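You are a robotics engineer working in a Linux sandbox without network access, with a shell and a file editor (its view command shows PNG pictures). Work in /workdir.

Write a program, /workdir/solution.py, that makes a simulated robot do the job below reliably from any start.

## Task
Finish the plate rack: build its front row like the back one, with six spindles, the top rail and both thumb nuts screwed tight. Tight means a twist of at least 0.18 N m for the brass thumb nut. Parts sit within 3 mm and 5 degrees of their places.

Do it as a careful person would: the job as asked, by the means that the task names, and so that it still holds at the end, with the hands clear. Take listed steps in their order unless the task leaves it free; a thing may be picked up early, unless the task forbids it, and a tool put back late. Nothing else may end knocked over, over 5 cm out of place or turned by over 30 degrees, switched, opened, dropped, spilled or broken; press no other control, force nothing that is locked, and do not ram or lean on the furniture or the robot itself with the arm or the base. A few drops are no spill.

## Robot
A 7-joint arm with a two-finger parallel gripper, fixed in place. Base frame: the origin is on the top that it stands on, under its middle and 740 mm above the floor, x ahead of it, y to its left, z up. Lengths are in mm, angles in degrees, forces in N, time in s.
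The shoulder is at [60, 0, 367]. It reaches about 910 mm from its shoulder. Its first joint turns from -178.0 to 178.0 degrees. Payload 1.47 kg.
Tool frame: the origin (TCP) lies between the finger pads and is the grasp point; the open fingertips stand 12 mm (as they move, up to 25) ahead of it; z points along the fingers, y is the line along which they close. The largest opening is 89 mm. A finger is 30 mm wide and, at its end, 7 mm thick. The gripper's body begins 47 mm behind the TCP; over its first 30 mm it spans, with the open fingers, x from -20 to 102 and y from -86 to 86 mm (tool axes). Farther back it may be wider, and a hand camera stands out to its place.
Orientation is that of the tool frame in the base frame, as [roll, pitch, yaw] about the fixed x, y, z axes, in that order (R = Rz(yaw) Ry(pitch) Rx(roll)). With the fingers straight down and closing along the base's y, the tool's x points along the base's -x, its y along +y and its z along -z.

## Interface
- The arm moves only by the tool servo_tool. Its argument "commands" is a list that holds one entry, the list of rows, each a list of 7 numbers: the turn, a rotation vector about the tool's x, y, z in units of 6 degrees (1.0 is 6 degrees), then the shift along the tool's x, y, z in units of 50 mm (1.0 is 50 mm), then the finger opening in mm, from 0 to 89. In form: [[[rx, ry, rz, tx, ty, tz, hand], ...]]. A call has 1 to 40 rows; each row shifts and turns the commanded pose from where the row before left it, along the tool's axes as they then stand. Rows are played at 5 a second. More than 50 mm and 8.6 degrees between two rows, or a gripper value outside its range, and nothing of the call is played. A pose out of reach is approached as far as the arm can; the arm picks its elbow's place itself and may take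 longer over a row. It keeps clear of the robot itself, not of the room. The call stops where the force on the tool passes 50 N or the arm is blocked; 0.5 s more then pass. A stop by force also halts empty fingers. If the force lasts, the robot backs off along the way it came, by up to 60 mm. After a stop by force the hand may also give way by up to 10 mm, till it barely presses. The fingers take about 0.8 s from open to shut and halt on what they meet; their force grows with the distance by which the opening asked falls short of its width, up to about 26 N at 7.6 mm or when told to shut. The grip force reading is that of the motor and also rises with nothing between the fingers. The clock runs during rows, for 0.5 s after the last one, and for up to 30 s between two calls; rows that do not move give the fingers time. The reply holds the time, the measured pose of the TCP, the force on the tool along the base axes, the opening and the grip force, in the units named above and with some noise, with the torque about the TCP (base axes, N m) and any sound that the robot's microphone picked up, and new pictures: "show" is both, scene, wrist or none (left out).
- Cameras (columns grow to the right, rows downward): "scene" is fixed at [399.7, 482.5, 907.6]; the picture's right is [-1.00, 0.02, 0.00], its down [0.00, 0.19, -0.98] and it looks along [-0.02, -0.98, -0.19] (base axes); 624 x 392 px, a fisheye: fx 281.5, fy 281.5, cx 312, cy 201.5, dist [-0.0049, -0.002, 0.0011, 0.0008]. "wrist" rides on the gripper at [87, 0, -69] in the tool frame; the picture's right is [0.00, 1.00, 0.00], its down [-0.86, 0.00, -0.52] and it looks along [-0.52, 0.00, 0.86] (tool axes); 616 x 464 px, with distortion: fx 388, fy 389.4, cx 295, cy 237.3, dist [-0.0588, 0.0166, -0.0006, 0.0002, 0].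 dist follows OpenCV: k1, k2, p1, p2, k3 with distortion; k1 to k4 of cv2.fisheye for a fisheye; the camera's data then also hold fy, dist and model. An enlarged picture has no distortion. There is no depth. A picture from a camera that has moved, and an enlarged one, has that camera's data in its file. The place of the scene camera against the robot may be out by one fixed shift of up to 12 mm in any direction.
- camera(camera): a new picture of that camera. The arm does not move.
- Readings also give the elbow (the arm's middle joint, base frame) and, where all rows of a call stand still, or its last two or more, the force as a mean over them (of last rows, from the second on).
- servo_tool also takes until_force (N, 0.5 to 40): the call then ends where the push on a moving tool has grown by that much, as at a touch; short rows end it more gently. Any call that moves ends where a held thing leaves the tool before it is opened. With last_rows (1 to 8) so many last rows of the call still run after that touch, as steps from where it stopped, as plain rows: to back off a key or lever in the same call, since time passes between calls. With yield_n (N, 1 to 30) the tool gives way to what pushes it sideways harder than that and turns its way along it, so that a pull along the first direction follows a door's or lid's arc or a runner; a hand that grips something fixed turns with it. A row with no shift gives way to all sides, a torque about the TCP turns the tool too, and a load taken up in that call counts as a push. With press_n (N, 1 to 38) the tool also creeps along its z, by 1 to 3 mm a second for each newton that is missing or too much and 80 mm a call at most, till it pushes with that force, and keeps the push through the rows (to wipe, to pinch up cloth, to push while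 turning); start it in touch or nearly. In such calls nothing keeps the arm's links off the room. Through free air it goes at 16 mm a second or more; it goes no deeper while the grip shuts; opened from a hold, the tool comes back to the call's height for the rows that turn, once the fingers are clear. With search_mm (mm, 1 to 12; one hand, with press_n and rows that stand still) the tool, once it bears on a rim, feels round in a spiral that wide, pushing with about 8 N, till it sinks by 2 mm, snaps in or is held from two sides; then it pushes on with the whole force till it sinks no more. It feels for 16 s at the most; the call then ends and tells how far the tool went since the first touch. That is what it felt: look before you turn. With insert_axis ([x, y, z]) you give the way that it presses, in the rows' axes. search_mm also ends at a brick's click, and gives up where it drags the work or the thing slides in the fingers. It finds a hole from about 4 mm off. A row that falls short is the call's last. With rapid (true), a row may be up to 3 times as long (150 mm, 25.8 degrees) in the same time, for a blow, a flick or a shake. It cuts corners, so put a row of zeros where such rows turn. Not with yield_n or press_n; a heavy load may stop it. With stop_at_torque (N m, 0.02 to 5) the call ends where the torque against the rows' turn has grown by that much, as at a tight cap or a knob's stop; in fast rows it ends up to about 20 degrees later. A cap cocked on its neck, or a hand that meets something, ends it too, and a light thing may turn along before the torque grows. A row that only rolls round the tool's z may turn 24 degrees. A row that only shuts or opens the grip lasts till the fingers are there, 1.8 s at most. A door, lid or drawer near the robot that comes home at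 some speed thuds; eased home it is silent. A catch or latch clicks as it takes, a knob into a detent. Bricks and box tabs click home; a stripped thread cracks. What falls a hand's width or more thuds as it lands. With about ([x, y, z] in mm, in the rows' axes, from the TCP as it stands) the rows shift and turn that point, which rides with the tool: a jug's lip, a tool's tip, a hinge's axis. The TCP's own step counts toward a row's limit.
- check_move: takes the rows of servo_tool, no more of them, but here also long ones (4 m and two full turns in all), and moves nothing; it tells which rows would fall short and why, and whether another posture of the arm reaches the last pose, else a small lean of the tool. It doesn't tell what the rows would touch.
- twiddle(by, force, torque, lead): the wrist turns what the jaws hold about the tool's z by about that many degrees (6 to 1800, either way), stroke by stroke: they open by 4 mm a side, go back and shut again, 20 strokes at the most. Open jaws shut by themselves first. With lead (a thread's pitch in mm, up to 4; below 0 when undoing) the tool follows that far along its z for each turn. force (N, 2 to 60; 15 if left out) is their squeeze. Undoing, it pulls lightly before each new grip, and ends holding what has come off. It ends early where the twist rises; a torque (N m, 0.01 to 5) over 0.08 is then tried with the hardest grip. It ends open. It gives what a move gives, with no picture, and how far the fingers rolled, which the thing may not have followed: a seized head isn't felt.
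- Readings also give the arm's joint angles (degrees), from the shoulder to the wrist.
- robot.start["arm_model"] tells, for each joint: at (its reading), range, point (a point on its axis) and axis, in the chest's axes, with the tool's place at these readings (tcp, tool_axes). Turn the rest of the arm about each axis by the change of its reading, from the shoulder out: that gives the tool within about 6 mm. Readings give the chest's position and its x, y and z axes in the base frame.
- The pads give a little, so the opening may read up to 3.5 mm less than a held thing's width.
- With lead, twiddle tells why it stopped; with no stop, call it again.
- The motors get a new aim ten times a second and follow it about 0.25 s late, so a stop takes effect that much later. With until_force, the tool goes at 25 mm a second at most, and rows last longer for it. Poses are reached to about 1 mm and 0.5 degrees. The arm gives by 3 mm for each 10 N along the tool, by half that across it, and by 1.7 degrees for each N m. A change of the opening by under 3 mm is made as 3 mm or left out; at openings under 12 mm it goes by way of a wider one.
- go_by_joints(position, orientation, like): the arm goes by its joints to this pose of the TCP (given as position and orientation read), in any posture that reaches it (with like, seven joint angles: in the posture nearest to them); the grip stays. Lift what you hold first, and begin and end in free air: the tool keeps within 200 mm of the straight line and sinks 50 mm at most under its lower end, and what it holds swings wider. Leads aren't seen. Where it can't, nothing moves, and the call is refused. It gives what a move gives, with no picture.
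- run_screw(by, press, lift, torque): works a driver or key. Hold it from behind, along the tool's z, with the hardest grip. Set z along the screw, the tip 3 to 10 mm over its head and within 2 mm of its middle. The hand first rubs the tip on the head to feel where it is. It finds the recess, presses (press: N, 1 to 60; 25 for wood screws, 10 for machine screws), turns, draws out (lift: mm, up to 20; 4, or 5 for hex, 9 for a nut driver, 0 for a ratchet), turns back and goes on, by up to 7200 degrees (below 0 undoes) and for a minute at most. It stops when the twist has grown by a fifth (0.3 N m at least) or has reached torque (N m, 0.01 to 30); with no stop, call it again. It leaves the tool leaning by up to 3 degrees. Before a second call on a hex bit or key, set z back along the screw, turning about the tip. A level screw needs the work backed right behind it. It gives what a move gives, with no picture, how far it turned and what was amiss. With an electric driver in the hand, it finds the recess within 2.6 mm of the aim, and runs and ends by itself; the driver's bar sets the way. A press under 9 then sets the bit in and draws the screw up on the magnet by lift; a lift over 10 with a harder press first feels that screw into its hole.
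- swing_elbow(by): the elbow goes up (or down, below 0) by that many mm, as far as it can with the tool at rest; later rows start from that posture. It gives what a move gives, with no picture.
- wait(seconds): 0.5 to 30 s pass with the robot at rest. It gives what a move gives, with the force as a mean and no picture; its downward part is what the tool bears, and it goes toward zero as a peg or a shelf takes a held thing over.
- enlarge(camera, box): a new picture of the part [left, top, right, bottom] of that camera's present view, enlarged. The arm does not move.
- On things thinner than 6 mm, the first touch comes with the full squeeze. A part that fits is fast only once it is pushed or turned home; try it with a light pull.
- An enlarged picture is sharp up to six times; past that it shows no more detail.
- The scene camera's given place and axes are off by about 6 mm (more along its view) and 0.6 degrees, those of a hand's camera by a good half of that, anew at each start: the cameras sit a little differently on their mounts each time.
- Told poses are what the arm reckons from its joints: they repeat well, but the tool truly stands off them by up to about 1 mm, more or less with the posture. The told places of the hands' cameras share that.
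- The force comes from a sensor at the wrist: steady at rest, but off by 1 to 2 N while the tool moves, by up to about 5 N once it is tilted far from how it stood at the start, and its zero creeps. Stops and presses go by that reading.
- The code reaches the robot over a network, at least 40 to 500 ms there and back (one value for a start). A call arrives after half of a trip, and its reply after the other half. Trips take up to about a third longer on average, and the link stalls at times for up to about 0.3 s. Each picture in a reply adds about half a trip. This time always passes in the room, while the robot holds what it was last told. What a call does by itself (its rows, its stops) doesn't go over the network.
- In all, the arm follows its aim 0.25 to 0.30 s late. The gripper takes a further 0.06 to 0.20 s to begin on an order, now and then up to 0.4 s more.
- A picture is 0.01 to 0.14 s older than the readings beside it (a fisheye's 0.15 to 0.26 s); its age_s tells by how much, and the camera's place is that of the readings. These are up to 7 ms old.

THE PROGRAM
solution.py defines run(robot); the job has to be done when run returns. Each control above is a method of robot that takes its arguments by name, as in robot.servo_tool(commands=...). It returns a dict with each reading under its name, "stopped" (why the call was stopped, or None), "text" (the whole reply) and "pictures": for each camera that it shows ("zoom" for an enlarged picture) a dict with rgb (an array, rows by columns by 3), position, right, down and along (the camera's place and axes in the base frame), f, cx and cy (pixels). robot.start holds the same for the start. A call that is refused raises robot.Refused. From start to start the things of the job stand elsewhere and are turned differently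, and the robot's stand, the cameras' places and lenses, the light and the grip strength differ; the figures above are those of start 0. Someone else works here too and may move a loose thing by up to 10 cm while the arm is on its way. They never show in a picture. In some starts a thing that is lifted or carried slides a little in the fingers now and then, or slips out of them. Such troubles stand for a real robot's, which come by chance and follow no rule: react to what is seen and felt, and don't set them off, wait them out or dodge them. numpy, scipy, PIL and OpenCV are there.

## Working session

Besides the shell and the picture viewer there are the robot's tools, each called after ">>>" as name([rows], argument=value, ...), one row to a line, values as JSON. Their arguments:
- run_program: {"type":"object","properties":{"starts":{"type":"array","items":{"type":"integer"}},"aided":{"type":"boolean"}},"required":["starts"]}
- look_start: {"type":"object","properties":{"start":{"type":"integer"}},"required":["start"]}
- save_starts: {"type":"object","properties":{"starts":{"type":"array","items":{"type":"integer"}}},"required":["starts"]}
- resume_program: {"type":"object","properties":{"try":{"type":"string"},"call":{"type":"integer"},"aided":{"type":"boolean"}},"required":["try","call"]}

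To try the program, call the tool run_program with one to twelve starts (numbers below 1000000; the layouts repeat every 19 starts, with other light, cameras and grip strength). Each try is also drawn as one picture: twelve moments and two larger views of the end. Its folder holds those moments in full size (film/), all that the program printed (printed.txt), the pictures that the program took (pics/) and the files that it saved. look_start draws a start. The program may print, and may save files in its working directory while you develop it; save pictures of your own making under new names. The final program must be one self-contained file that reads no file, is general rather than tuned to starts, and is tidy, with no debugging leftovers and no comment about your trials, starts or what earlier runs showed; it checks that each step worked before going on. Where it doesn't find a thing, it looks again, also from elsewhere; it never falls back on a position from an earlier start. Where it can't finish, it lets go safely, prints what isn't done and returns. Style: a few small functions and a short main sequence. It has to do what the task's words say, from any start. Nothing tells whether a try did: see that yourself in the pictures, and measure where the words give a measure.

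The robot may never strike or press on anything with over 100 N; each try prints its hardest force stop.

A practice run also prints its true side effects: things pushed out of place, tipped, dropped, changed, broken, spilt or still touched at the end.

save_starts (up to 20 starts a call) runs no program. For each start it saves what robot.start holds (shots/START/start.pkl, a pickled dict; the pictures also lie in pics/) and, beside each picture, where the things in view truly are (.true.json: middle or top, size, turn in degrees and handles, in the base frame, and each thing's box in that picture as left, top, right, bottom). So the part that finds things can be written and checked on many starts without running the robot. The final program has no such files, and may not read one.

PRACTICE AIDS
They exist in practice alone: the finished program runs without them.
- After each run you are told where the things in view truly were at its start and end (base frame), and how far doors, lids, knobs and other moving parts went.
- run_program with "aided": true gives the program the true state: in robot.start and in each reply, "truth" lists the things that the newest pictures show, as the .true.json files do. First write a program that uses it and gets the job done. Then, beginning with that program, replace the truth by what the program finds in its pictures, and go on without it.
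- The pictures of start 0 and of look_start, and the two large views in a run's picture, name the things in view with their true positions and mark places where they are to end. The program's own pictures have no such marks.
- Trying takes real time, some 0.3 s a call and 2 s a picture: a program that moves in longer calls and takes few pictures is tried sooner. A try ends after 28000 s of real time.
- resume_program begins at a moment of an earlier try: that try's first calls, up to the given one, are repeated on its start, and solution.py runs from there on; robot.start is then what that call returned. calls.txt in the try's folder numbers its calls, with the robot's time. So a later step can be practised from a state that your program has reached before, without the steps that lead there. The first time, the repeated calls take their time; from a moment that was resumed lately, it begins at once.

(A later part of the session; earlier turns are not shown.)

```bash
cd /workdir; cat src/f_steps.py src/g_handling.py src/i_job.py
```

```text
# ---------------------------------------------------------------- looking round

def look_from(arm, tool):
    arm.move(tool)
    arm.level_elbow()
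    return arm.look()


def survey(arm, centre, away=380):
    """Three views of the surroundings of a point."""
    around = upright(centre, bearing(centre))
    return [look_from(arm, viewpoint(arm, apply(around, (x, y, 0)), away)) for x, y in ((-70, 0), (40, -85), (40, 85))]


def scan_for_rack(arm):
    arm.move(within_reach(raised(arm.aim, max(0, 500 - arm.aim[2, 3]))))
    start = np.clip(bearing(arm.aim[:3, 3]), -40, 40)
    for angle in start + np.array([0, -45, 45, -90, 90, 120, -120, 20, -20]):
        target = polar(480, angle, 60)
        for _ in range(3):
            rack, score = spot_rack(look_from(arm, viewpoint(arm, target, 560)))
            if score >= 10:
                return rack
            if score < 5 or not 200 < radius(rack[:3, 3]) < 800:
                break
            target = np.append(rack[:2, 3], 60)
    raise Trouble("the rack was not found")


def locate_rack(arm):
    """Finds the rack, and calibrates the camera on it from five sides."""
    rack, sightings = scan_for_rack(arm), []
    for twist, slant in ((-100, 0), (-90, -20), (0, 0), (90, -20), (100, 0)):
        view = look_from(arm, viewpoint(arm, apply(rack, (0, -15, 100)), 340, twist, slant))
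        seen, score = spot_rack(view)
        sightings += [sighting(view, seen)] if score >= 5 else []
    if sum(len(marks) >= 6 for _, marks, _ in sightings) < 3:
        raise Trouble("the rack was not seen clearly")
    correction, rack, misfit = calibrate(sightings, arm.correction, rack, 30)
    log('calib', [len(s[1]) for s in sightings], round(misfit, 2), correction[:3, 3], turn_of(correction))
    if misfit > 0.6:
        raise Trouble("the views of the rack disagree")
    arm.correction = correction
    return Kit(rack)


def recheck_rack(arm, kit):
    """Measures the rack's place again, in case it has been shifted."""
    arm.opening = 89
    for twist in (0, -60, 60):
        view = look_from(arm, viewpoint(arm, apply(kit.rack, (0, 20, RAIL_TOP)), 300, twist))
        seen, score = spot_rack(view)
        for rack in [kit.rack] + ([seen] if score >= 5 else []):
            if rack[:3, 0] @ kit.rack[:3, 0] < 0:
                rack = rack @ upright((0, 2 * BACK, 0), 180)
            marks = sighting(view, raised(rack, kit.rack[2, 3] - rack[2, 3]))
            log('recheck marks', len(marks[1]))
            if len(marks[1]) >= 5:
                _, rack, misfit = calibrate([marks], arm.correction, kit.rack, 0.001)
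                log('recheck', len(marks[1]), round(misfit, 2), (inverse(kit.rack) @ rack)[:3, 3], turn_of(inverse(kit.rack) @ rack))
                if misfit < 0.8:
                    kit.rack = rack
                    return view
    raise Trouble("the rack was not found again")


def is_empty(views, holder):
    return any(find_disc(view, apply(holder, UP * HOLDER_TOP), 7.0, -1, 3) is not None for view in views)


def take_stock(arm, kit):
    """Finds the holders, the spindles in them, the rail and the nuts."""
    holders, loose, all_views = [], [], []
    for side in (-1, 1):
        middle = kit.rack @ pose((side * 220, -40, 0))
        views = survey(arm, apply(middle, UP * 60))
        found = [T for T in find_level(views, middle, Holder) if np.all(abs(apply(inverse(middle), T[:3, 3])[:2]) < (65, 150))]
        holders += found[:3]
        loose += [(Spindle, T.copy()) for T in found[:3] if not is_empty(views, T)]
        loose += [(Nut, T) for T in find_level(views, middle, Nut)[:1]]
        all_views += views
    loose += [(Rail, T) for T in find_level(all_views, kit.rack @ pose((0, -100, RAIL_REST)), Rail)[:1]]
    log('stock', len(holders), [(k.name[:3], *apply(inverse(kit.rack), T[:3, 3]).round().tolist()) for k, T in loose])
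    if len(holders) < 6:
        raise Trouble("the spindles' holders were not found")
    left, right = np.reshape([T[:3, 3] for T in holders], (2, 3, 3)).mean(1)
    kit.board = upright((*(left + right)[:2] / 2, kit.rack[2, 3]), heading(right - left)) @ pose((0, 5, 0))
    kit.holders, kit.loose = holders, loose


# ---------------------------------------------------------------- taking and placing

SHIFTS = [pose(p) for p in grid(*[np.arange(-9, 10, 1.5)] * 2).reshape(-1, 3)]
PROBES = [(0, 0), (0, 0), (1.2, 0), (-1.2, 0), (0, 0), (0, 1), (0, -1), (2.4, 0), (-2.4, 0), (0, 0), (4, 0), (-4, 0)]


def rise(arm, kit):
    arm.move(raised(arm.aim, max(0, kit.rack[2, 3] + CLEAR - arm.aim[2, 3])))


def between_pads(held, kind):
    """The pose that a part takes as the pads centre it and square it up."""
    pinched = np.array([0, 0, kind.size[2] - 9])
    squared = pose(apply(held, pinched) * (1, 0, 1), np.degrees(np.cross(held[:3, 1], (0, np.sign(held[1, 1]), 0))))
    return squared @ pose(-held[:3, 3]) @ held @ pose(-pinched)


def take(arm, kit, kind, part, goal):
    """Measures a loose part from close by and grips it."""
    kit.forget(part)
    grasp = choose_grasp(arm, kit, kind, part, goal)
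    part = part @ upright((0, 0, 0), yaw_of(grasp) - heading(part[:3, 0]))
    hover = raised(grasp, kind.hover)
    arm.opening = kind.opening
    arm.move(overhead(kit, hover))
    arm.level_elbow()
    arm.move(hover)
    seen, support = refit([arm.look()], kind.outline, part, part @ SHIFTS, (2, 2, 0.3, 0.2, 0.2, 1))
    log('hover', kind.name, round(support, 2), (inverse(part) @ seen)[:3, 3])
    if support < 0.45:
        raise Trouble(f"the {kind.name} is not where it was")
    grasp = seen @ inverse(part) @ grasp
    arm.place(raised(grasp, kind.hover - 15))
    if arm.feel_down(arm.tool[2, 3] - grasp[2, 3], 8, 5):
        raise Trouble(f"the fingers met something on their way to the {kind.name}")
    arm.grip(0)
    if abs(arm.reading["opening"] - kind.size[1]) > 3.5:
        raise Trouble(f"the fingers missed the {kind.name}")
    arm.load, arm.origin = kind, seen
    arm.held = arm.taken = between_pads(inverse(arm.tool) @ seen, kind)


def see_gap(arm):
    return arm.zoom(apply(arm.tool, (3, 0, 0)), 75)


def watch_spindle(arm, doubtful=False):
    """A view of the finger gap; the held spindle is measured anew if it seems to have slid."""
    gap, before = see_gap(arm), arm.part
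    likeness = np.corrcoef(top_pattern(gap, before), arm.pattern)[0, 1]
    guesses = [follow_top(gap, before) if doubtful or likeness < 0.55 else before]
    if likeness < 0.55: log('changed', round(likeness, 2))
    if doubtful or guesses[0] is not before:
        guesses += [arm.tool @ arm.taken, follow_top(gap, arm.tool @ arm.taken)]
        views = [gap, arm.zoom(apply(arm.tool, UP * 115), 180)]
        seen, share = max((follow_tip(views, guess) for guess in guesses), key=lambda fit: fit[1])
        log('SLID', (inverse(before) @ guesses[0])[:3, 3], round(share, 2), (inverse(before) @ seen)[:3, 3], truth_off(Spindle, seen))
        arm.held = inverse(arm.tool) @ (seen if share > 0.6 else guesses[0])
    arm.pattern = top_pattern(gap, arm.part)
    return gap


def measure_spindle(arm, doubtful):
    gap = watch_spindle(arm, doubtful)
    views = [gap, arm.zoom(arm.part[:3, 3], 70)]
    seen, share = fit_outline(views, Spindle.outline, arm.part, IN_HAND, 2.0)
    log('held spindle', round(share, 2), end_support(views[1], seen[None], 0), (inverse(arm.part) @ seen)[:3, 3], truth_off(Spindle, seen))
    if share > 0.6 and end_support(views[1], seen[None], 0) > 0.12:
        arm.held, arm.pattern = inverse(arm.tool) @ seen, top_pattern(gap, seen)
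    elif not doubtful:
        measure_spindle(arm, True)


def measure_held(arm, doubtful):
    """Measures the part in the fingers. Its height there is taken as known unless it has slid."""
    kind, guess = arm.load, arm.part
    if kind is Spindle:
        return measure_spindle(arm, doubtful)
    views = [arm.zoom(apply(guess, UP * 10), 75) if kind is Nut else arm.look()]
    seen, share = refit(views, kind.outline, guess, arm.tool @ kind.slides @ arm.held, IN_HAND)
    if distance(seen, guess) < 3:
        seen, share = fit_outline(views, kind.outline, guess, np.multiply(IN_HAND, (1, 1, 0.02, 1, 1, 1)))
    log('held', kind.name, round(share, 2), (inverse(guess) @ seen)[:3, 3], turn_of(inverse(guess) @ seen), truth_off(kind, seen))
    if share > 0.45:
        arm.held = inverse(arm.tool) @ seen


def measure_socket(arm, goal):
    """The goal, moved to where the camera shows its hole or stud."""
    if arm.load is Rail:
        return goal
    view = arm.zoom(apply(goal, UP * arm.load.sink), 50)
    seen, share = refit([view], arm.load.socket, goal, goal @ SHIFTS, (3, 3, 0.01, 0.01, 0.01, 0.01))
    log('socket', round(share, 2), (inverse(goal) @ seen)[:3, 3])
    return seen if share > 0.6 else goal


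def lower_into(arm, goal, sink):
    """Lowers the held part straight onto its goal; tells whether it went all the way."""
    arm.place(arm.bringing(raised(goal, sink + 4)), arm.held[:3, 3])
    short = sink + 4
    for force in (5, 12):
        met = arm.feel_down(short + 6, force, 1.3)
        short = arm.part[2, 3] - goal[2, 3]
        log('lowered', arm.load.name, met, round(short, 1), arm.reading['ft_force'])
        if not 3 < short < sink - 1:
            break
    return met and abs(short) < 3.5


def seat(arm, kit, goal):
    """Brings the held part into its place from a pose nearby and lets go; tries round it if it meets a rim."""
    kind = arm.load
    for attempt, probe in enumerate(PROBES):
        before = arm.held
        measure_held(arm, attempt % 3 == 1)
        if distance(before, arm.held) < 5:
            goal = measure_socket(arm, goal)
            if lower_into(arm, goal @ pose((*probe, 0)), kind.sink):
                return arm.release()
        waiting = stand_off(kit, kind, goal)
        arm.lift(waiting[2, 3])
        arm.move(arm.bringing(waiting), step=12)
    raise Trouble(f"the {kind.name} does not go into its place")


def carry_spindle(arm, kit, place):
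    """Carries a spindle to its hole, watching it on the way; returns its goal there."""
    arm.pattern = top_pattern(see_gap(arm), arm.part)
    for _ in range(8):
        goal = choose_put(arm, kit, place)
        waiting = stand_off(kit, Spindle, goal)
        arm.lift(waiting[2, 3])
        way, held = arm.path(spindle_route(arm, kit, arm.bringing(waiting)), 12), arm.held
        while way:
            watch_spindle(arm)
            if distance(held, arm.held) > 5:
                break
            count = 1 + sum(distance(T @ held, arm.aim @ held) < 35 for T in way[:12])
            arm.move(*way[:count], step=15)
            way = way[count:]
        else:
            return goal
    raise Trouble("the spindle keeps sliding")


# ---------------------------------------------------------------- the job

def nearest_loose(kit, kind, goal):
    if not kit.parts(kind):
        raise Trouble(f"no loose {kind.name} is known")
    return min(kit.parts(kind), key=lambda T: distance(T, goal))


def fit_spindle(arm, kit, x):
    place = pose((x, FRONT, HOLE_FLOOR))
    take(arm, kit, Spindle, nearest_loose(kit, Spindle, kit.rack @ pose((np.sign(x) * 500, -10, 0))), kit.rack @ place)
    seat(arm, kit, carry_spindle(arm, kit, kit.rack @ place))
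    kit.fitted.append((Spindle, place))
    rise(arm, kit)


def put_on_top(arm, kit, kind, goal):
    """Takes the rail or a nut up and over the rack and seats it."""
    take(arm, kit, kind, nearest_loose(kit, kind, goal), goal)
    goal = choose_put(arm, kit, goal)
    arm.lift(arm.part[2, 3] + kind.hover)
    arm.move(overhead(kit, arm.aim), arm.bringing(stand_off(kit, kind, goal)), step=25)
    seat(arm, kit, goal)


def fit_rail(arm, kit):
    recheck_rack(arm, kit)
    place = pose((0, FRONT, RAIL_TOP - RAIL_HEIGHT))
    put_on_top(arm, kit, Rail, kit.rack @ place)
    kit.fitted.append((Rail, place))
    rise(arm, kit)


def screw_down(arm, kit, x):
    tools = turned(pointing_down(apply(kit.rack, (x, FRONT, STUD_TIP - NUT_LEAD_IN + 4 + FINGERTIP + 4)), 0), Nut.symmetry)
    tool = tools[np.argmin(awkwardness(tools, kit, Nut.opening) + (posture(tools)[2][2] / 60) ** 2)]
    arm.move(raised(arm.aim, 30), raised(tool, 26))
    arm.place(raised(tool, -4))
    for _ in range(8):
        arm.reading = arm.robot.twiddle(by=1800, lead=THREAD_PITCH, torque=TIGHT_TORQUE)
        arm.aim = arm.tool
        if arm.reading["stopped"]:
            break
    rise(arm, kit)


def fit_nut(arm, kit, x):
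    recheck_rack(arm, kit)
    put_on_top(arm, kit, Nut, kit.rack @ pose((x, FRONT, STUD_TIP - NUT_LEAD_IN)))
    screw_down(arm, kit, x)
    place = pose((x, FRONT, RAIL_TOP))
    kit.fitted.append((Nut, place))


def run(robot):
    arm = Arm(robot)
    kit = locate_rack(arm)
    take_stock(arm, kit)
    for x in ROW[[2, 1, 0, 3, 4, 5]]:
        fit_spindle(arm, kit, x)
    fit_rail(arm, kit)
    for x in (-POST, POST):
        fit_nut(arm, kit, x)
    recheck_rack(arm, kit)
```

```bash
cd /workdir; cat dev/dbg.py; echo -----; cat dev/finder.py; echo ----; cat dev/t40.py; echo ----; cat dev/exp_drop.py; echo ----; cat dev/exp_reach.py; echo ---; cat dev/resume.py dev/lg.sh dev/data.py dev/show.py dev/calls.py
```

```text
# ================================================================ development wrapper
import pickle, traceback
np.set_printoptions(precision=1, suppress=True, linewidth=200)
LOG, CALLS, STATE = [], [], {'truth': [], 'n': 0, 't': 0}
NAMES = {'spindle': 'maple spindle', 'top rail': 'walnut top rail', 'thumb nut': 'brass thumb nut'}


def log(*a):
    LOG.append(f"[{STATE['n']} {STATE['t']:.0f}s] " + ' '.join(str(x) for x in a))


def truth_off(kind, T):
    c = apply(T, (0, 0, kind.size[2] / 2))
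    ts = [t for t in STATE['truth'] if t['name'] == NAMES[kind.name]]
    if not ts: return ''
    t = min(ts, key=lambda t: np.linalg.norm(t['centre'] - c))
    return f"true-seen {t['centre'] - c} tilt {t['tilt']}"


def snapshot():
    def plain(v):
        if isinstance(v, type): return '@' + v.__name__
        if isinstance(v, (list, tuple)): return type(v)(plain(x) for x in v)
        if isinstance(v, dict): return {plain(a): plain(b) for a, b in v.items()}
        return v
    return plain(vars(STATE['kit'])) if 'kit' in STATE else None


def restore(robot, blob):
    import base64
    def live(v):
        if isinstance(v, str) and v[:1] == '@': return globals()[v[1:]]
        if isinstance(v, (list, tuple)): return type(v)(live(x) for x in v)
        if isinstance(v, dict): return {live(a): live(b) for a, b in v.items()}
        return v
    state, correction = pickle.loads(base64.b64decode(blob))
    arm = Arm(robot); arm.correction = correction
    arm.opening = 0 if arm.reading['finger_force'] > 8 else arm.reading['opening']
    kit = Kit(state['rack']); vars(kit).update(live(state))
    return arm, kit


class Spy:
    def __init__(s, robot):
        s.robot, s.start, s.Refused = robot, robot.start, robot.Refused
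        if 'wrist' not in s.start.get('pictures', {}):
            s.start = dict(robot.wait(seconds=0.5), pictures=robot.camera(camera='wrist')['pictures'])
        s.note('start', {}, s.start)

    def note(s, name, k, r):
        if r.get('truth'):
            STATE['truth'] = r['truth']
        STATE['t'] = r.get('time_s', STATE['t'])
        import sys
        f, who = sys._getframe(2), []
        while f and f.f_code.co_name != 'run':
            who.append(f.f_code.co_name); f = f.f_back
        CALLS.append(dict(n=STATE['n'], name=name, who=who, args={a: b for a, b in k.items() if a != 'commands'},
                          r={a: b for a, b in r.items() if a != 'pictures'}, kit=snapshot(),
                          pics={c: {a: b for a, b in p.items() if a != 'rgb'} for c, p in r.get('pictures', {}).items()}))
        odd = {a: str(b)[:150] for a, b in r.items() if a == 'heard' or ('out of reach' in a and name != 'swing_elbow') or 'fall short' in a or 'rolled' in a or 'went since' in a}
        if odd or (r.get('stopped') and ('until_force' not in k or 'left' in r['stopped'])) or name == 'twiddle':
            log('  !', name, who[:3], (r.get('stopped') or '')[:90], odd, r.get('position'), r.get('opening'), r.get('joint angles') if 'reach' in str(odd) else '')

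    def __getattr__(s, name):
        def call(**k):
            r = getattr(s.robot, name)(**k)
            STATE['n'] += 1
            s.note(name, k, r)
            return r
        return call


_run, _Arm, _Kit = run, Arm, Kit


class Arm(_Arm):
    def __init__(s, robot):
        super().__init__(robot); STATE['arm'] = s


class Kit(_Kit):
    def __init__(s, rack):
        super().__init__(rack); STATE['kit'] = s


def odd_things():
    R = inverse(STATE['kit'].rack)
    return [(t['name'].split()[-1], apply(R, t['centre']).round().tolist(), round(wrapped(t['yaw'] + heading(R[:3, 0]))), t['tilt']) for t in STATE['truth'] if t['name'] in NAMES.values()
            and (t['tilt'] > 2 or 'spindle' not in t['name'] or min(abs(abs(apply(R, t['centre'])[0]) - 240), abs(apply(R, t['centre'])[1] + 60)) > 8)]


def drop_survey(arm, centre): return survey(arm, centre)


def run(robot):
    spy = Spy(robot)
    try:
        _run(spy)
    except Exception as e:
        log('EXC', traceback.format_exc()[-500:])
        print(LOG[-1].strip().split('\n')[-1][:150])
        if 'fingers are empty' in str(e):
            arm, kit = STATE['arm'], STATE['kit']
            log('at', apply(inverse(kit.rack), arm.tool[:3, 3]), odd_things())
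            here = arm.tool[:3, 3]
            arm.opening = 89
            for _ in range(2):
                arm.reading = spy.wait(seconds=1); arm.look(); log('then', odd_things())
            rise(arm, kit)
            drop_survey(arm, np.append(here[:2], kit.rack[2, 3] + 50)); log('AFTER', odd_things())
    open('log.txt', 'w').write('\n'.join(LOG) + '\n')
    pickle.dump(dict(calls=CALLS, correction=STATE['arm'].correction, mount=STATE['arm'].mount, extra=STATE.get('extra')), open('calls.pkl', 'wb'))
    print('end', STATE['n'], STATE['t'])
-----
# ---------------------------------------------------------------- finding parts that have fallen

def along(point, direction):
    """A pose at a point with its z along a direction and its y level."""
    return upright(point, heading(direction)) @ pose(turn=(0, np.degrees(np.arccos(np.clip(direction[2], -1, 1))), 0))


def strips(view):
    """Pairs of straight edges side by side: the plane midway between, and where a spindle would show so."""
    ends = cv2.createLineSegmentDetector().detect(cv2.normalize(view.light, None, 0, 255, cv2.NORM_MINMAX, cv2.CV_8U))[0]
    ends = np.reshape([] if ends is None else ends, (-1, 2, 2))
    ends = ends[(np.linalg.norm(ends[:, 1] - ends[:, 0], axis=1) > 22) & view.contains(ends).any(1)]
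    rays = unit(view.rays(ends)).reshape(-1, 2, 3)
    normals, lengths = unit(np.cross(rays[:, 0], rays[:, 1])), np.linalg.norm(rays[:, 0] - rays[:, 1], axis=1)
    short, long = np.nonzero(lengths[:, None] < lengths)
    middles = unit(rays.sum(1))
    widths, level = dot(middles[short], normals[long]), dot(normals[short], normals[long])
    good = ((abs(abs(widths[:, 0]) - 0.04) < 0.02) & (abs(level[:, 0]) > 0.99)
            & (np.linalg.norm(middles[short] - middles[long], axis=1) < lengths[long] / 2 + 0.03))
    places = view.eye + 12 / abs(widths + 1e-9) * (middles[short] - widths / 2 * normals[long])
    return unit(normals[long] + level * normals[short])[good], places[good]


def rods(views):
    """A point and the direction of each rod that is as thick as a spindle in two views."""
    found = []
    for (a, (normals, places)), (b, (others, there)) in combinations([(v, strips(v)) for v in views], 2):
        stretch = dot(others, b.eye - a.eye) / (others @ (places - a.eye).T)
        points, ways = a.eye + stretch[..., None] * (places - a.eye), np.cross(others[:, None], normals)
        good = ((abs(stretch - 1) < 0.2) & (np.linalg.norm(ways, axis=-1) > 0.15)
                & (np.linalg.norm(np.cross(points - there[:, None], unit(ways)), axis=-1) < 80)
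                & (np.linalg.norm(points - there[:, None], axis=-1) < 150))
        found += zip(points[good], unit(ways[good]))
    return found


def find_spindles(views, boxes):
    """The spindles, however they lie, that are none of the known boxes."""
    guesses, steps = [], np.arange(-190, 191, 2.0)
    for point, way in rods(views):
        if crowding(point[None], 0, 3, boxes) > 0:
            continue
        poses = along(point, way * np.sign(way[2] + 1e-9)) @ [pose(UP * step) for step in steps]
        eyes = [apply(inverse(poses[0]), view.eye) for view in views]
        sides = np.sort([np.minimum(*(edge_support(view, poses, [side[k:k + 1] for side in flanks(eye, 6, 0, 1, 1)], 1.2) for k in (0, 1)))
                         for view, eye in zip(views, eyes)], 0)[-3:].mean(0)
        score = np.convolve(sides, np.r_[-np.ones(9), np.ones(86), -np.ones(9)], "valid") / 86
        guesses.append((score.max(), poses[np.argmax(score) + 9]))
    fits = []
    for score, guess in sorted(guesses, key=lambda g: -g[0]):
        if len(fits) < 8 and score > 0.15 and all(np.linalg.norm(apply(guess, UP * 86) - apply(f[0], UP * 86)) > 8 for f in fits):
            fits.append((*fit_outline(views, Spindle.outline, guess, (3, 3, 5, 2, 2, 0.01), 2.5), score))
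    return fits, len(guesses)
----
import sys; sys.path.insert(0,'dev')
from data import *
exec(open('dev/finder.py').read(),G) if os.path.exists('dev/finder.py') else None; globals().update(G)
def live(v):
    if isinstance(v, str) and v[:1] == '@': return G[v[1:]]
    if isinstance(v, (list, tuple)): return type(v)(live(x) for x in v)
    if isinstance(v, dict): return {live(a): live(b) for a, b in v.items()}
    return v
def surveys(pat='runs/025*'):
    for run in sorted(glob.glob(pat)):
        D=pickle.load(open(run+'/calls.pkl','rb')); S=shots(run,['wide_survey'])
        for i in range(0,len(S),6):
            st=[c for c in D['calls'] if c['n']==S[i].n][0]['kit']; kit=Kit(st['rack']); vars(kit).update(live(st))
            yield run,i//6,S[i:i+6],kit
def things(S,k):
    out={}
    for s in S:
        for t in true(s,k): out[tuple(t['centre'])]=t
    return list(out.values())
if __name__=='__main__':
  for run,i,S,kit in surveys():
    if i>1: continue
    V=[s.load() for s in S]; t0=time.time(); R=inverse(kit.rack)
    known=[apply(kit.rack@T,UP*86) for k,T in kit.fitted if k is Spindle]+[apply(T,UP*86) for T in kit.parts(Spindle)]
    odd=[t for t in things(S,'s') if min(np.linalg.norm(t['centre']-k) for k in known)>8]
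    fits,n=find_spindles(V,kit.boxes())
    print(run[-2:],i,n,round(time.time()-t0,1),[(apply(R,t['centre']).round().tolist(),t['tilt']) for t in odd])
    for T,sh,sc in fits[:4]:
        c=apply(T,UP*86); e=min([t['centre']-c for t in odd],key=np.linalg.norm)
        print('    ',round(sc,2),round(sh,2),('OK',e.round(1).tolist()) if np.linalg.norm(e)<12 else (apply(R,c).round().tolist(),(R@T)[:3,2].round(1).tolist()))
----


def wide_survey(arm, centre):
    around = upright(centre, bearing(centre))
    return [look_from(arm, viewpoint(arm, apply(around, (x, y, 0)), 400, 0, s)) for x, y, s in ((-60, -90, 0), (90, -90, 0), (90, 90, 0), (-60, 90, 0), (0, 0, -15), (0, 0, 20))]


def slip(arm, kit, way, rng, wide):
    k = int(len(way) * rng.uniform() ** 1.5)
    if k: arm.play(way[:k])
    here = arm.tool[:3, 3]
    arm.opening = wide
    arm.play(way[k:k + 4] + [way[min(k + 3, len(way) - 1)]] * 2)
    arm.load = None
    arm.opening = 89
    arm.play([arm.aim] * 8)
    rise(arm, kit)
    wide_survey(arm, np.append(here[:2], kit.rack[2, 3] + 30))
    log('DROP at', apply(inverse(kit.rack), here).round(), odd_things())


def run(robot):
    arm = Arm(robot)
    rng = np.random.default_rng(int(abs(robot.start['pictures']['wrist']['f'] * 1e4)))
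    kit = locate_rack(arm)
    take_stock(arm, kit)
    drops = rng.integers(0, 3), rng.integers(3, 6)
    for i, x in enumerate(ROW[[2, 1, 0, 3, 4, 5]]):
        if i in drops:
            place = kit.rack @ pose((x, FRONT, HOLE_FLOOR))
            take(arm, kit, Spindle, nearest_loose(kit, Spindle, kit.rack @ pose((np.sign(x) * 500, -10, 0))), place)
            waiting = stand_off(kit, Spindle, choose_put(arm, kit, place))
            arm.lift(waiting[2, 3])
            slip(arm, kit, arm.path(spindle_route(arm, kit, arm.bringing(waiting)), 12), rng, 16)
        elif i < max(drops):
            try: fit_spindle(arm, kit, x)
            except Trouble as t:
                log('T', t); arm.opening = 40; arm.play([arm.aim] * 5); rise(arm, kit)
    for kind, goal in ((Nut, (-POST, FRONT, 184)), (Nut, (POST, FRONT, 184)), (Rail, (0, FRONT, 160))):
        try:
            goal = kit.rack @ pose(goal)
            take(arm, kit, kind, nearest_loose(kit, kind, goal), goal)
            goal = choose_put(arm, kit, goal)
            up = raised(arm.aim, kind.hover)
            slip(arm, kit, arm.path([up], 12) + route(up, overhead(kit, up), 25) + route(overhead(kit, up), arm.bringing(stand_off(kit, kind, goal)), 25), rng, kind.size[1] + 5)
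        except Trouble as t:
            log('T', t); arm.opening = 60; arm.play([arm.aim] * 5); rise(arm, kit)
----


def reach_test(arm, kit):
    import re
    rail = kit.parts(Rail)[0]; kit.forget(rail)
    kit.fitted += [(Spindle, pose((x, FRONT, HOLE_FLOOR))) for x in ROW]
    arm.opening = 89
    arm.move(pointing_down((200, 230, 330), 90))
    arm.level_elbow()
    for real, opening in ((89, 34), (34, 34)):
        arm.grip(real); arm.opening = opening
        for low in (-7, -2, 3):
            for lean in (0, 24):
                row = []
                for roll in (0, 4, 8, 10, 12, 14):
                    side = np.sign(rail[1, 0])
                    g = rail @ pinch(0, low, lean, side * roll)
                    poses = arm.path([overhead(kit, raised(g, 80)), raised(g, 80), g], 45)
                    r = arm.robot.robot.check_move(commands=[arm.rows(poses[::-(len(poses) // 40 + 1)][::-1])])
                    m = re.findall(r'short by ([\d.]+) mm', r.get('would fall short', ''))
                    balls = hand_balls(opening); c = apply(inverse(kit.rack), apply(g, balls[:, :3]))
                    gap = np.min(np.where(c[:, 2] - balls[:, 3] < 176, -66 - c[:, 1] - balls[:, 3], 99))
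                    row.append(((m[0][:-2] + ('b' if 'body' in r['would fall short'] else '?')) if m else '0') + f'/{gap:.0f}')
                log(real, opening, low, lean, row)
---
"""usage: resume.py run call 'statements' -> builds a solution.py that goes on from that call"""
import sys,pickle,base64,subprocess,glob
run=glob.glob('/workdir/runs/'+sys.argv[1])[0]; D=pickle.load(open(run+'/calls.pkl','rb')); n=int(sys.argv[2])
c=[c for c in D['calls'] if c['n']==n][0]
blob=base64.b64encode(pickle.dumps((c.get('kit') or D['kit'],D['correction']))).decode()
body=''.join('    '+l+'\n' for l in sys.argv[3].split('\n'))
open('/workdir/dev/_resume.py','w').write(f'\n\ndef run(robot):\n    arm, kit = restore(robot, "{blob}")\n{body}')
subprocess.run(['/workdir/dev/build.sh',*sys.argv[4:],'dev/_resume.py']); print(run,c['who'],c['name'])
#!/bin/sh
# usage: lg.sh run [pattern]
for d in /workdir/runs/$1*; do echo "== $d"; grep -E "${2:-SLID|EXC|Trouble|Error|!|HIGH|then|AFTER| at }" $d/log.txt | grep -v "twiddle" | cut -c1-${W:-200} | tail -${N:-14}; done
import pickle, glob, sys, os, time, numpy as np, cv2
np.set_printoptions(precision=2, suppress=True, linewidth=190)
def load(*names):
    g = {'log': (print if os.environ.get('V') else lambda *a: None), 'truth_off': lambda *a: ''}
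    for n in names: exec(compile(open(f'/workdir/src/{n}').read(), n, 'exec'), g)
    return g
SRC = sorted(os.path.basename(f) for f in glob.glob('/workdir/src/*.py'))
G = load(*SRC); globals().update({k: v for k, v in G.items() if not k.startswith('__')})
class Shot: pass
def shots(run, who=None):
    D = pickle.load(open(f'{run}/calls.pkl', 'rb')); last = None; truth = []; out = []
    names = sorted((f for f in glob.glob(f'{run}/pics/*.png') if 'scene' not in f), key=lambda f: int(os.path.basename(f).split('_')[0]))
    ns = [c['n'] for c in D['calls'] if c['name'] != 'start' and set(c['pics']) - {'scene'}]
    files = dict(zip(ns[::-1], names[::-1]))
    for c in D['calls']:
        if 'position' in c['r']: last = c['r']
        if c['r'].get('truth'): truth = c['r']['truth']
        for cam, p in c['pics'].items():
            if cam == 'scene' or c['name'] == 'start' or (who and not any(w in c['who'] for w in who)): continue
            s = Shot(); s.n, s.who, s.cam, s.r, s.truth, s.run = c['n'], c['who'], cam, last, truth, run
            s.file = files[c['n']]
            s.tool = pose(last['position']); s.tool[:3, :3] = Rotation.from_euler('xyz', last['orientation'], degrees=True).as_matrix()
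            told = camera_pose(p); told[:3, 3] = (s.tool @ D['mount'])[:3, 3]
            s.load = lambda p=p, s=s, told=told: View(dict(p, rgb=cv2.imread(s.file)[..., ::-1]), told, D['correction'], s.r['opening'] if s.cam == 'wrist' else np.inf)
            out.append(s)
    return out
def true(s, name):
    return [t for t in s.truth if t['name'] == {'s': 'maple spindle', 'r': 'walnut top rail', 'n': 'brass thumb nut', 'k': 'plate rack'}[name]]
def foot(t): return upright((*t['centre'][:2], t['foot_top_z'][0]), t['yaw'])
def draw(view, T, outline, im=None, k=1, col=(0, 255, 0)):
    if im is None: im = cv2.resize(np.clip(view.rgb, 0, 255).astype(np.uint8), None, fx=k, fy=k, interpolation=cv2.INTER_CUBIC)
    if T is not None:
        for p in (view.project(apply(T, outline[0])) + .5) * k - .5: cv2.circle(im, tuple(int(v * 16) for v in np.clip(p, -9999, 9999)), 16, col, -1, cv2.LINE_AA, 4)
    return im
def sheet(ims, cols, w=616, h=464, out='/workdir/pics/m.png'):
    M = np.zeros((h * ((len(ims) + cols - 1) // cols), w * cols, 3), np.uint8)
    for i, im in enumerate(ims):
        k = min(w / im.shape[1], h / im.shape[0]); im = cv2.resize(np.clip(im, 0, 255).astype(np.uint8), None, fx=k, fy=k, interpolation=cv2.INTER_AREA)[:h, :w]
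        M[i // cols * h:i // cols * h + im.shape[0], i % cols * w:i % cols * w + im.shape[1]] = im
    cv2.imwrite(out, M[..., ::-1])
def label(im, t):
    im = np.ascontiguousarray(np.clip(im, 0, 255).astype(np.uint8)); cv2.putText(im, t, (4, int(im.shape[0] / 18)), 0, im.shape[0] / 600, (255, 0, 255), max(1, im.shape[0] // 250)); return im
import sys; sys.path.insert(0,'dev')
from data import *
ims=[]
for a in sys.argv[1:]:
    run,ns=a.split(':'); S={s.n:s for s in shots(glob.glob('runs/'+run)[0])}
    ims+=[label(S[k].load().rgb,f"{run} {k}") for n in ns.split(",") for k in [min(S,key=lambda k:abs(k-int(n)))]]
sheet(ims,4,w=460,h=345)
import pickle,sys
D=pickle.load(open(sys.argv[1]+'/calls.pkl','rb'))
for c in D['calls']:
    if int(sys.argv[2])<=c['n']<=int(sys.argv[3]):
        r=c['r']; print(c['n'],c['name'],c['who'][:3],r.get('time_s'),r.get('position'),r.get('orientation'),r.get('ft_force'),r.get('opening'),(r.get('stopped') or '')[:50],r.get('heard',''),[(t['centre'],t['tilt']) for t in r.get('truth',[]) if t['tilt']])
```

```bash
cd /workdir; ls runs | tail -40; ls runs/024_start31 | head -30; ls runs/025* | head -40; df -h /workdir | tail -1
```

```text
016_start9
017_start12
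017_start16
017_start5
017_start7
018_start19
018_start20
018_start21
018_start27
018_start34
018_start37
019_start27
020_start27
021_start22
021_start23
021_start24
021_start25
022_start26
022_start28
022_start29
022_start30
023_start30
024_start31
024_start32
024_start33
024_start35
024_start36
024_start38
024_start39
024_start40
025_start0
025_start13
025_start18
025_start2
025_start23
025_start26
025_start5
025_start8
026_start18
027_start18
calls.pkl
calls.txt
film
film.png
log.txt
pics
printed.txt
solution.py
runs/025_start0:
calls.pkl
calls.txt
film
film.png
log.txt
pics
printed.txt
solution.py

runs/025_start13:
calls.pkl
calls.txt
film
film.png
log.txt
pics
printed.txt
solution.py

runs/025_start18:
calls.pkl
calls.txt
film
film.png
log.txt
pics
printed.txt
solution.py

runs/025_start2:
calls.pkl
calls.txt
film
film.png
log.txt
pics
printed.txt
solution.py

/dev/vda        252G  3.1G   79G   4% /
```

View /workdir/runs/024_start31/film.png

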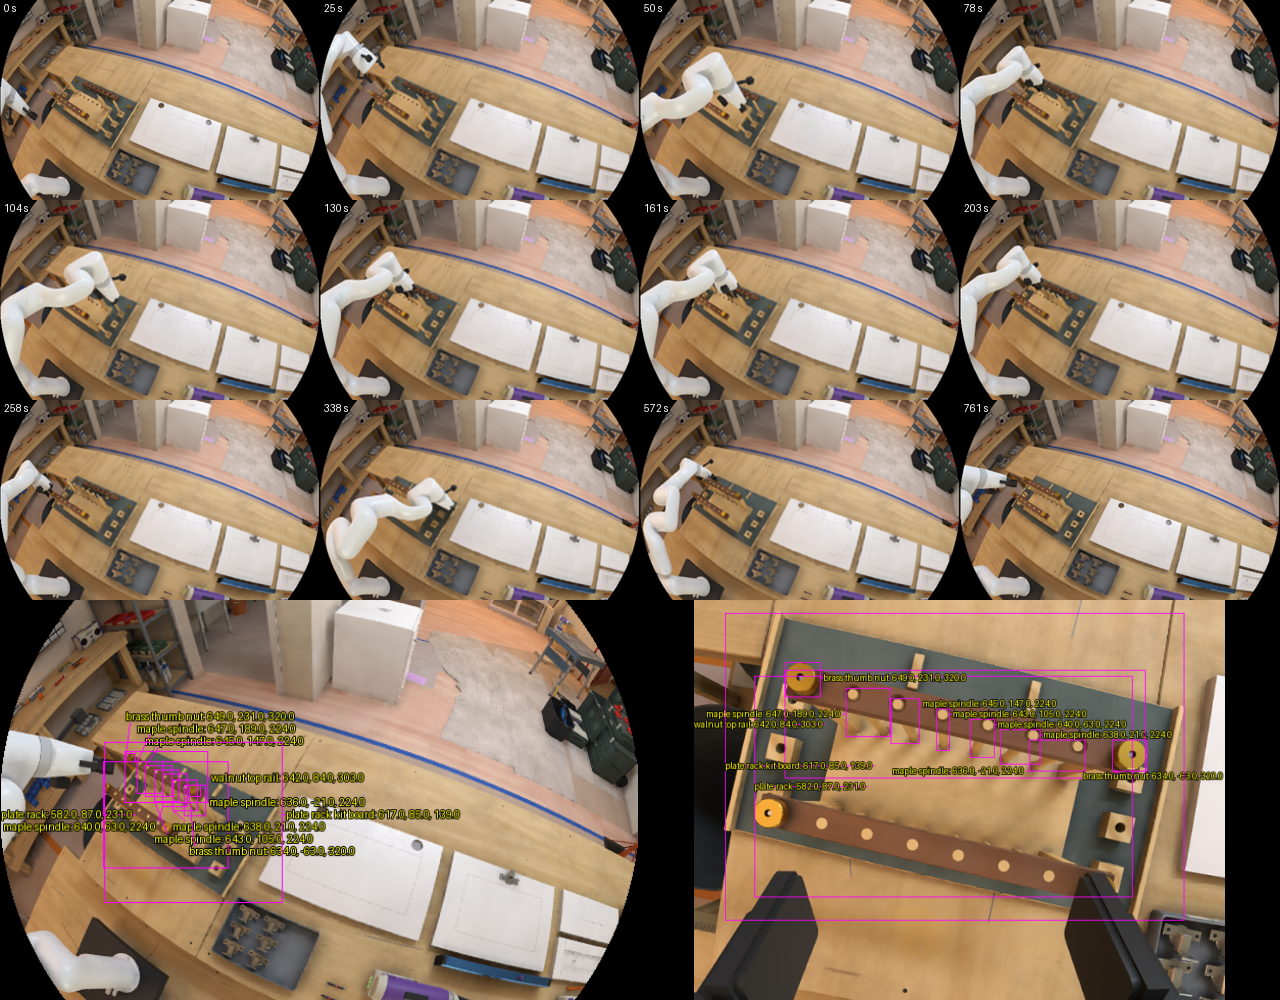

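```bash
cd /workdir; grep -v check_move runs/024_start31/log.txt | cut -c1-220 | tail -70; grep -v check_move runs/027_start18/log.txt | cut -c1-200 | tail -15
```

```text
[30 43s] level Nut [(0.94, 0.75), (0.18, 0.37)]
[30 43s] level Rail [(0.85, 0.19), (0.31, 0.17), (0.63, 0.16), (0.26, 0.14), (0.44, 0.13)]
[30 43s] stock 6 [('spi', -240.0, -75.0, -0.0), ('spi', -240.0, -5.0, -0.0), ('spi', -240.0, 65.0, -0.0), ('thu', -257.0, -142.0, 0.0), ('spi', 240.0, 65.0, 0.0), ('spi', 240.0, -5.0, -0.0), ('spi', 240.0, -75.0, -0.0), 
[30 43s] option spindle 0.01 r 534.0 lean -0.0 roll -0.0 x 1.0 span 487.0 [ 0. 60.  1.]
[35 51s] hover spindle 0.61 [-0.7  0.2  0.1]
[61 78s] tip [0.7]
[61 78s] held spindle 0.69 [ 0.5 -0.4 -0.5] [-0.1 -0.4 -0. ] true-seen [0.3 0.6 0.8] tilt 0
[62 78s] socket 0.92 [ 0.1 -0.3 -0. ]
[66 87s] lowered spindle True -0.5 [0.2, 0.0, 0.1]
[68 90s] option spindle 0.02 r 602.0 lean -0.0 roll -0.0 x 1.0 span 552.0 [ 0. 66.  3.]
[73 94s] hover spindle 0.62 [-1.   0.1  0.1]
[95 117s] tip [0.7]
[95 117s] held spindle 0.71 [ 0.8 -0.1 -0.3] [ 0.  -0.4 -0. ] true-seen [0.4 0.7 0.6] tilt 0
[96 117s] socket 0.95 [-0.3 -0.2  0. ]
[102 129s] lowered spindle True -0.4 [0.2, 0.2, 0.6]
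[104 132s] option spindle 0.03 r 466.0 lean -0.0 roll 0.0 x 1.0 span 424.0 [-0. 57. -1.]
[109 136s] hover spindle 0.51 [-0.6  0.5  0.1]
[130 158s] tip [0.7]
[130 158s] held spindle 0.73 [ 0.5 -0.4  0.2] [-0.  0. -0.] true-seen [-0.2  0.3  0.3] tilt 0
[131 158s] socket 0.95 [-0.2 -0.4  0. ]
[137 170s] lowered spindle True 0.2 [0.2, 0.3, 0.7]
[139 173s] option spindle 0.01 r 627.0 lean 0.0 roll 0.0 x -2.0 span 575.0 [-0. 69.  4.]
[143 177s] hover spindle 0.67 [-0.  -0.1  0.1]
[161 196s] tip [0.7]
[161 196s] held spindle 0.69 [ 0.1 -0.3 -0.3] [-0.  -0.1 -0. ] true-seen [0.  0.3 0.4] tilt 0
[162 196s] socket 0.95 [-0.2 -0.4  0. ]
[168 207s] lowered spindle True -0.3 [0.2, -0.1, 0.8]
[170 210s] option spindle 0.08 r 686.0 lean 12.0 roll -0.0 x -2.0 span 580.0 [-0. 56.  1.]
[174 214s] hover spindle 0.68 [-1.8  0.1 -0. ]
[193 234s] tip [0.6]
[193 234s] held spindle 0.77 [ 1.4 -0.3 -0.8] [-0.1 -0.7 -0. ] true-seen [1.1 0.3 1.4] tilt 0
[194 234s] socket 0.95 [ 0.1 -0.4  0. ]
[197 242s] lowered spindle True -0.8 [0.5, -0.3, 0.7]
[199 245s] option spindle 0.01 r 570.0 lean -0.0 roll -0.0 x -2.0 span 522.0 [ 0. 63. -7.]
[203 249s] hover spindle 0.64 [0.2 0.2 0. ]
[223 271s] tip [0.5]
[223 271s] held spindle 0.62 [-0.1 -0.1 -0.2] [-0. -0. -0.] true-seen [ 0.  -0.5 -0.6] tilt 0
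[224 271s] socket 0.94 [-0.1 -0.3  0. ]
[230 282s] lowered spindle True 0.2 [0.8, 0.1, 0.6]
[234 288s] recheck marks 6
[234 288s] recheck 6 0.02 [-0. -0.  0.] [0. 0. 0.]
[234 288s] option top rail 0.45 r 681.0 lean -0.0 roll -0.0 x 0.0 span 606.0 [ -0.  62. -80.]
[238 294s] hover top rail 0.81 [-0.3 -0.4  0.1]
[248 310s] held top rail 0.79 [ 0.3 -0.1  0.1] [-0.  0.  0.] true-seen [-0.4 -0.5  0.1] tilt 0
[251 320s] lowered top rail True 0.1 [0.4, -0.3, 0.6]
[255 326s] recheck marks 6
[255 326s] recheck 6 0.03 [-0.   0.1 -0. ] [ 0.  0. -0.]
[255 326s] option thumb nut 0.1 r 669.0 lean 12.0 roll 0.0 x 1.0 span 544.0 [ 1. 38. -2.]
[259 331s] hover thumb nut 0.89 [-0.3 -0.1  0. ]
[267 345s] held thumb nut 0.92 [ 0.7 -0.1  1.5] [ 0.   0.4 -0. ] true-seen [-0.5 -0.2 -1.9] tilt 1
[268 345s] socket 0.77 [ 0.3 -0.2  0. ]
[270 350s] lowered thumb nut True 1.5 [0.8, -0.8, 0.4]
[274 417s]   ! twiddle ['screw_down', 'fit_nut']  {'fingers rolled': '1090.0'} [633.8, -63.1, 343.9] 39.4 
[275 478s]   ! twiddle ['screw_down', 'fit_nut']  {'fingers rolled': '880.0'} [633.4, -63.0, 341.6] 38.6 
[276 542s]   ! twiddle ['screw_down', 'fit_nut']  {'fingers rolled': '377.0'} [633.9, -63.0, 340.0] 39.4 
[277 554s]   ! twiddle ['screw_down', 'fit_nut'] the twist at the wrist rose to the torque asked for {'fingers rolled': '1.0'} [634.2, -63.3, 339.1] 38.2 
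[281 558s] nut check 0.97 [-0.4  0.4 -0.8]
[283 560s] recheck marks 6
[283 560s] recheck 6 0.02 [ 0.1 -0.1  0. ] [ 0.  0. -0.]
[283 560s] option thumb nut 0.47 r 747.0 lean 24.0 roll -0.0 x 3.0 span 602.0 [-24.  43.  59.]
[287 566s] hover thumb nut 0.82 [ 0.3 -0.3 -0.1]
[297 581s] held thumb nut 0.8 [ 0.2 -0.2  1.9] [0. 0. 0.] true-seen [-0.3 -0.6 -1.1] tilt 0
[298 581s] socket 0.33 [ 1.  -0.5  0. ]
[301 588s] lowered thumb nut True 1.3 [1.2, -1.0, 0.4]
[309 660s]   ! twiddle ['screw_down', 'fit_nut']  {'fingers rolled': '1050.0'} [648.5, 231.0, 343.8] 38.6 
[310 720s]   ! twiddle ['screw_down', 'fit_nut']  {'fingers rolled': '910.0'} [648.8, 231.0, 341.6] 38.2 
[311 754s]   ! twiddle ['screw_down', 'fit_nut'] the twist at the wrist rose to the torque asked for {'fingers rolled': '206.0'} [648.6, 230.8, 341.0] 38.2 
[315 758s] nut check 0.93 [-0.   0.1 -0.5]
[317 760s] recheck marks 6
[317 760s] recheck 6 0.02 [ 0.4  0.1 -0. ] [0.  0.  0.1]
[2 418s] 89 34 -7 0 ['33b/21', '27b/15', '20b/8', '18b/5', '10b/2', '8b/-4']
[2 418s] 89 34 -7 24 ['34b/21', '29b/15', '23b/9', '20b/6', '7b/-2', '4b/-9']
[2 418s] 89 34 -2 0 ['27b/21', '23b/14', '15b/7', '8b/4', '5b/1', '40b/-5']
[2 418s] 89 34 -2 24 ['30b/21', '24b/15', '18b/8', '5b/5', '40b/2', '39b/-2']
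[2 418s] 89 34 3 0 ['23b/21', '16b/14', '6b/7', '40b/3', '40b/-0', '36b/-6']
[2 418s] 89 34 3 24 ['25b/21', '19b/14', '40b/7', '40b/4', '37b/1', '0/-3']
[3 427s] 34 34 -7 0 ['28b/21', '20b/15', '10b/8', '6b/5', '0/2', '0/-4']
[3 427s] 34 34 -7 24 ['29b/21', '21b/15', '14b/9', '10b/6', '5b/-2', '0/-9']
[3 427s] 34 34 -2 0 ['23b/21', '15b/14', '6b/7', '0/4', '0/1', '0/-5']
[3 427s] 34 34 -2 24 ['24b/21', '16b/15', '7b/8', '4b/5', '0/2', '0/-2']
[3 427s] 34 34 3 0 ['18b/21', '10b/14', '0/7', '0/3', '0/-0', '0/-6']
[3 427s] 34 34 3 24 ['19b/21', '11b/14', '0/7', '0/4', '0/1', '0/-3']
```

```bash
cd /workdir; for d in runs/01[5-9]* runs/02[0-4]*; do [ -f $d/log.txt ] || continue; echo "$d $(grep -c 'hover' $d/log.txt) takes; $(grep -E 'left the tool|fingers are empty|SLID|heard' $d/log.txt | grep -v check_move | cut -c1-150 | head -3 | tr '\n' '|')"; done; cat dev/moved.py
```

```text
runs/015_start0 0 takes; [137 201s]   ! servo_tool ['play', 'move', 'fit_spindle'] stopped in row 8: the held thing left the tool; the commanded pose is now the measured one {|<run_path>.Trouble: the arm was stopped: stopped in row 8: the held thing left the tool; the commanded pose is now the measured one|
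runs/015_start11 0 takes; 
runs/015_start13 0 takes; 
runs/015_start17 0 takes; [157 293s]   ! servo_tool ['play', 'move', 'fit_rail'] stopped in row 6: the held thing left the tool; the commanded pose is now the measured one {'he|<run_path>.Trouble: the arm was stopped: stopped in row 6: the held thing left the tool; the commanded pose is now the measured one|
runs/015_start18 0 takes; [94 155s]   ! servo_tool ['play', 'move', 'fit_spindle'] stopped in row 9: the held thing left the tool; the commanded pose is now the measured one {}|<run_path>.Trouble: the arm was stopped: stopped in row 9: the held thing left the tool; the commanded pose is now the measured one|
runs/015_start4 0 takes; [212 544s] held thumb nut off [ 0.3 -0.  -0.2] tilt 2 SLID 25.2|
runs/015_start8 0 takes; 
runs/015_start9 0 takes; [50 82s]   ! servo_tool ['play', 'move', 'fit_spindle'] stopped in row 7: the held thing left the tool; the commanded pose is now the measured one {} |<run_path>.Trouble: the arm was stopped: stopped in row 7: the held thing left the tool; the commanded pose is now the measured one|
runs/016_start0 0 takes; [87 136s]   ! servo_tool ['play', 'move', 'fit_spindle'] stopped in row 10: the held thing left the tool; the commanded pose is now the measured one {|<run_path>.Trouble: the arm was stopped: stopped in row 10: the held thing left the tool; the commanded pose is now the measured one|
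runs/016_start1 0 takes; 
runs/016_start18 0 takes; 
runs/016_start2 0 takes; 
runs/016_start3 0 takes; 
runs/016_start9 0 takes; 
runs/017_start12 0 takes; 
runs/017_start16 0 takes; 
runs/017_start5 0 takes; 
runs/017_start7 0 takes; 
runs/018_start19 6 takes; 
runs/018_start20 2 takes; 
runs/018_start21 0 takes; 
runs/018_start27 6 takes; 
runs/018_start34 3 takes; 
runs/018_start37 0 takes; 
runs/019_start27 0 takes; 
runs/020_start27 0 takes; 
runs/021_start22 0 takes; 
runs/021_start23 4 takes; 
runs/021_start24 3 takes; 
runs/021_start25 1 takes; 
runs/022_start26 3 takes; 
runs/022_start28 9 takes; [256 399s]   ! servo_tool ['play', 'move', 'put_on_top'] stopped in row 7: the held thing left the tool; the commanded pose is now the measured one {}|<run_path>.Trouble: the arm was stopped: stopped in row 7: the held thing left the tool; the commanded pose is now the measured one|
runs/022_start29 9 takes; 
runs/022_start30 8 takes; 
runs/023_start30 0 takes; 
runs/024_start31 9 takes; 
runs/024_start32 9 takes; 
runs/024_start33 5 takes; [142 240s] SLID [ 0.  -0.  -5.2] 0.67 [-1.9 -0.9 -4.7] true-seen [1.  0.1 5.5] tilt 0|[175 288s] SLID [ 0. -0.  0.] 0.66 [-5.2 -0.   1.1] true-seen [ 1.7 -0.8  4.8] tilt 2|[217 363s] SLID [ 0.   0.  -6.4] 0.69 [-1.4 -0.4 -6.3] true-seen [ 1.1 -1.2  6.2] tilt 0|
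runs/024_start35 5 takes; [88 129s] SLID [ 0.  0. -6.] 0.57 [-1.6 -0.5 -5.6] true-seen [0.2 0.9 5.5] tilt 0|[159 231s] SLID [-0. -0.  4.] 0.63 [ 0.3 -0.3  5.9] true-seen [1.5 0.8 2.1] tilt 1|[224 319s] SLID [ 0.   0.  -6.4] 0.44 [-14.4   0.2  -5.9] true-seen [7.5 1.1 6.9] tilt 0|
runs/024_start36 9 takes; 
runs/024_start38 9 takes; 
runs/024_start39 9 takes; [218 314s] SLID [0. 0. 0.] 0.45 [-45.    0.9   6.4] true-seen [16.9 17.2 -4. ] tilt 0|
runs/024_start40 9 takes; 
import pickle,glob,sys,numpy as np
for run in sys.argv[1:]:
    D=pickle.load(open(run+'/calls.pkl','rb')); prev=None; tcp=None; out=[]
    for c in D['calls']:
        if c['name']=='start' and c['n']: continue
        T=c['r'].get('truth'); tcp=np.array(c['r'].get('position',tcp))
        if not T: continue
        for name in {t['name'] for t in T}:
            cur=[t for t in T if t['name']==name]
            old=[t for t in (prev or []) if t['name']==name]
            if len(old)!=len(cur): continue
            for a,b in zip(old,cur):
                d=np.linalg.norm(np.subtract(a['centre'],b['centre']))
                if d>3 and c['r'].get('finger_force',0)<5 and not any(np.linalg.norm(np.subtract(b['centre'],o['centre']))<3 for o in old) and 'hinge' not in name:
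                    out.append(f"  {c['n']} {c['who'][:3]} {name} {a['centre']}->{b['centre']} tilt {b['tilt']} tcp {tcp}")
        prev=T
    print(run,*out[:4],sep='\n' if out else ' ')
```

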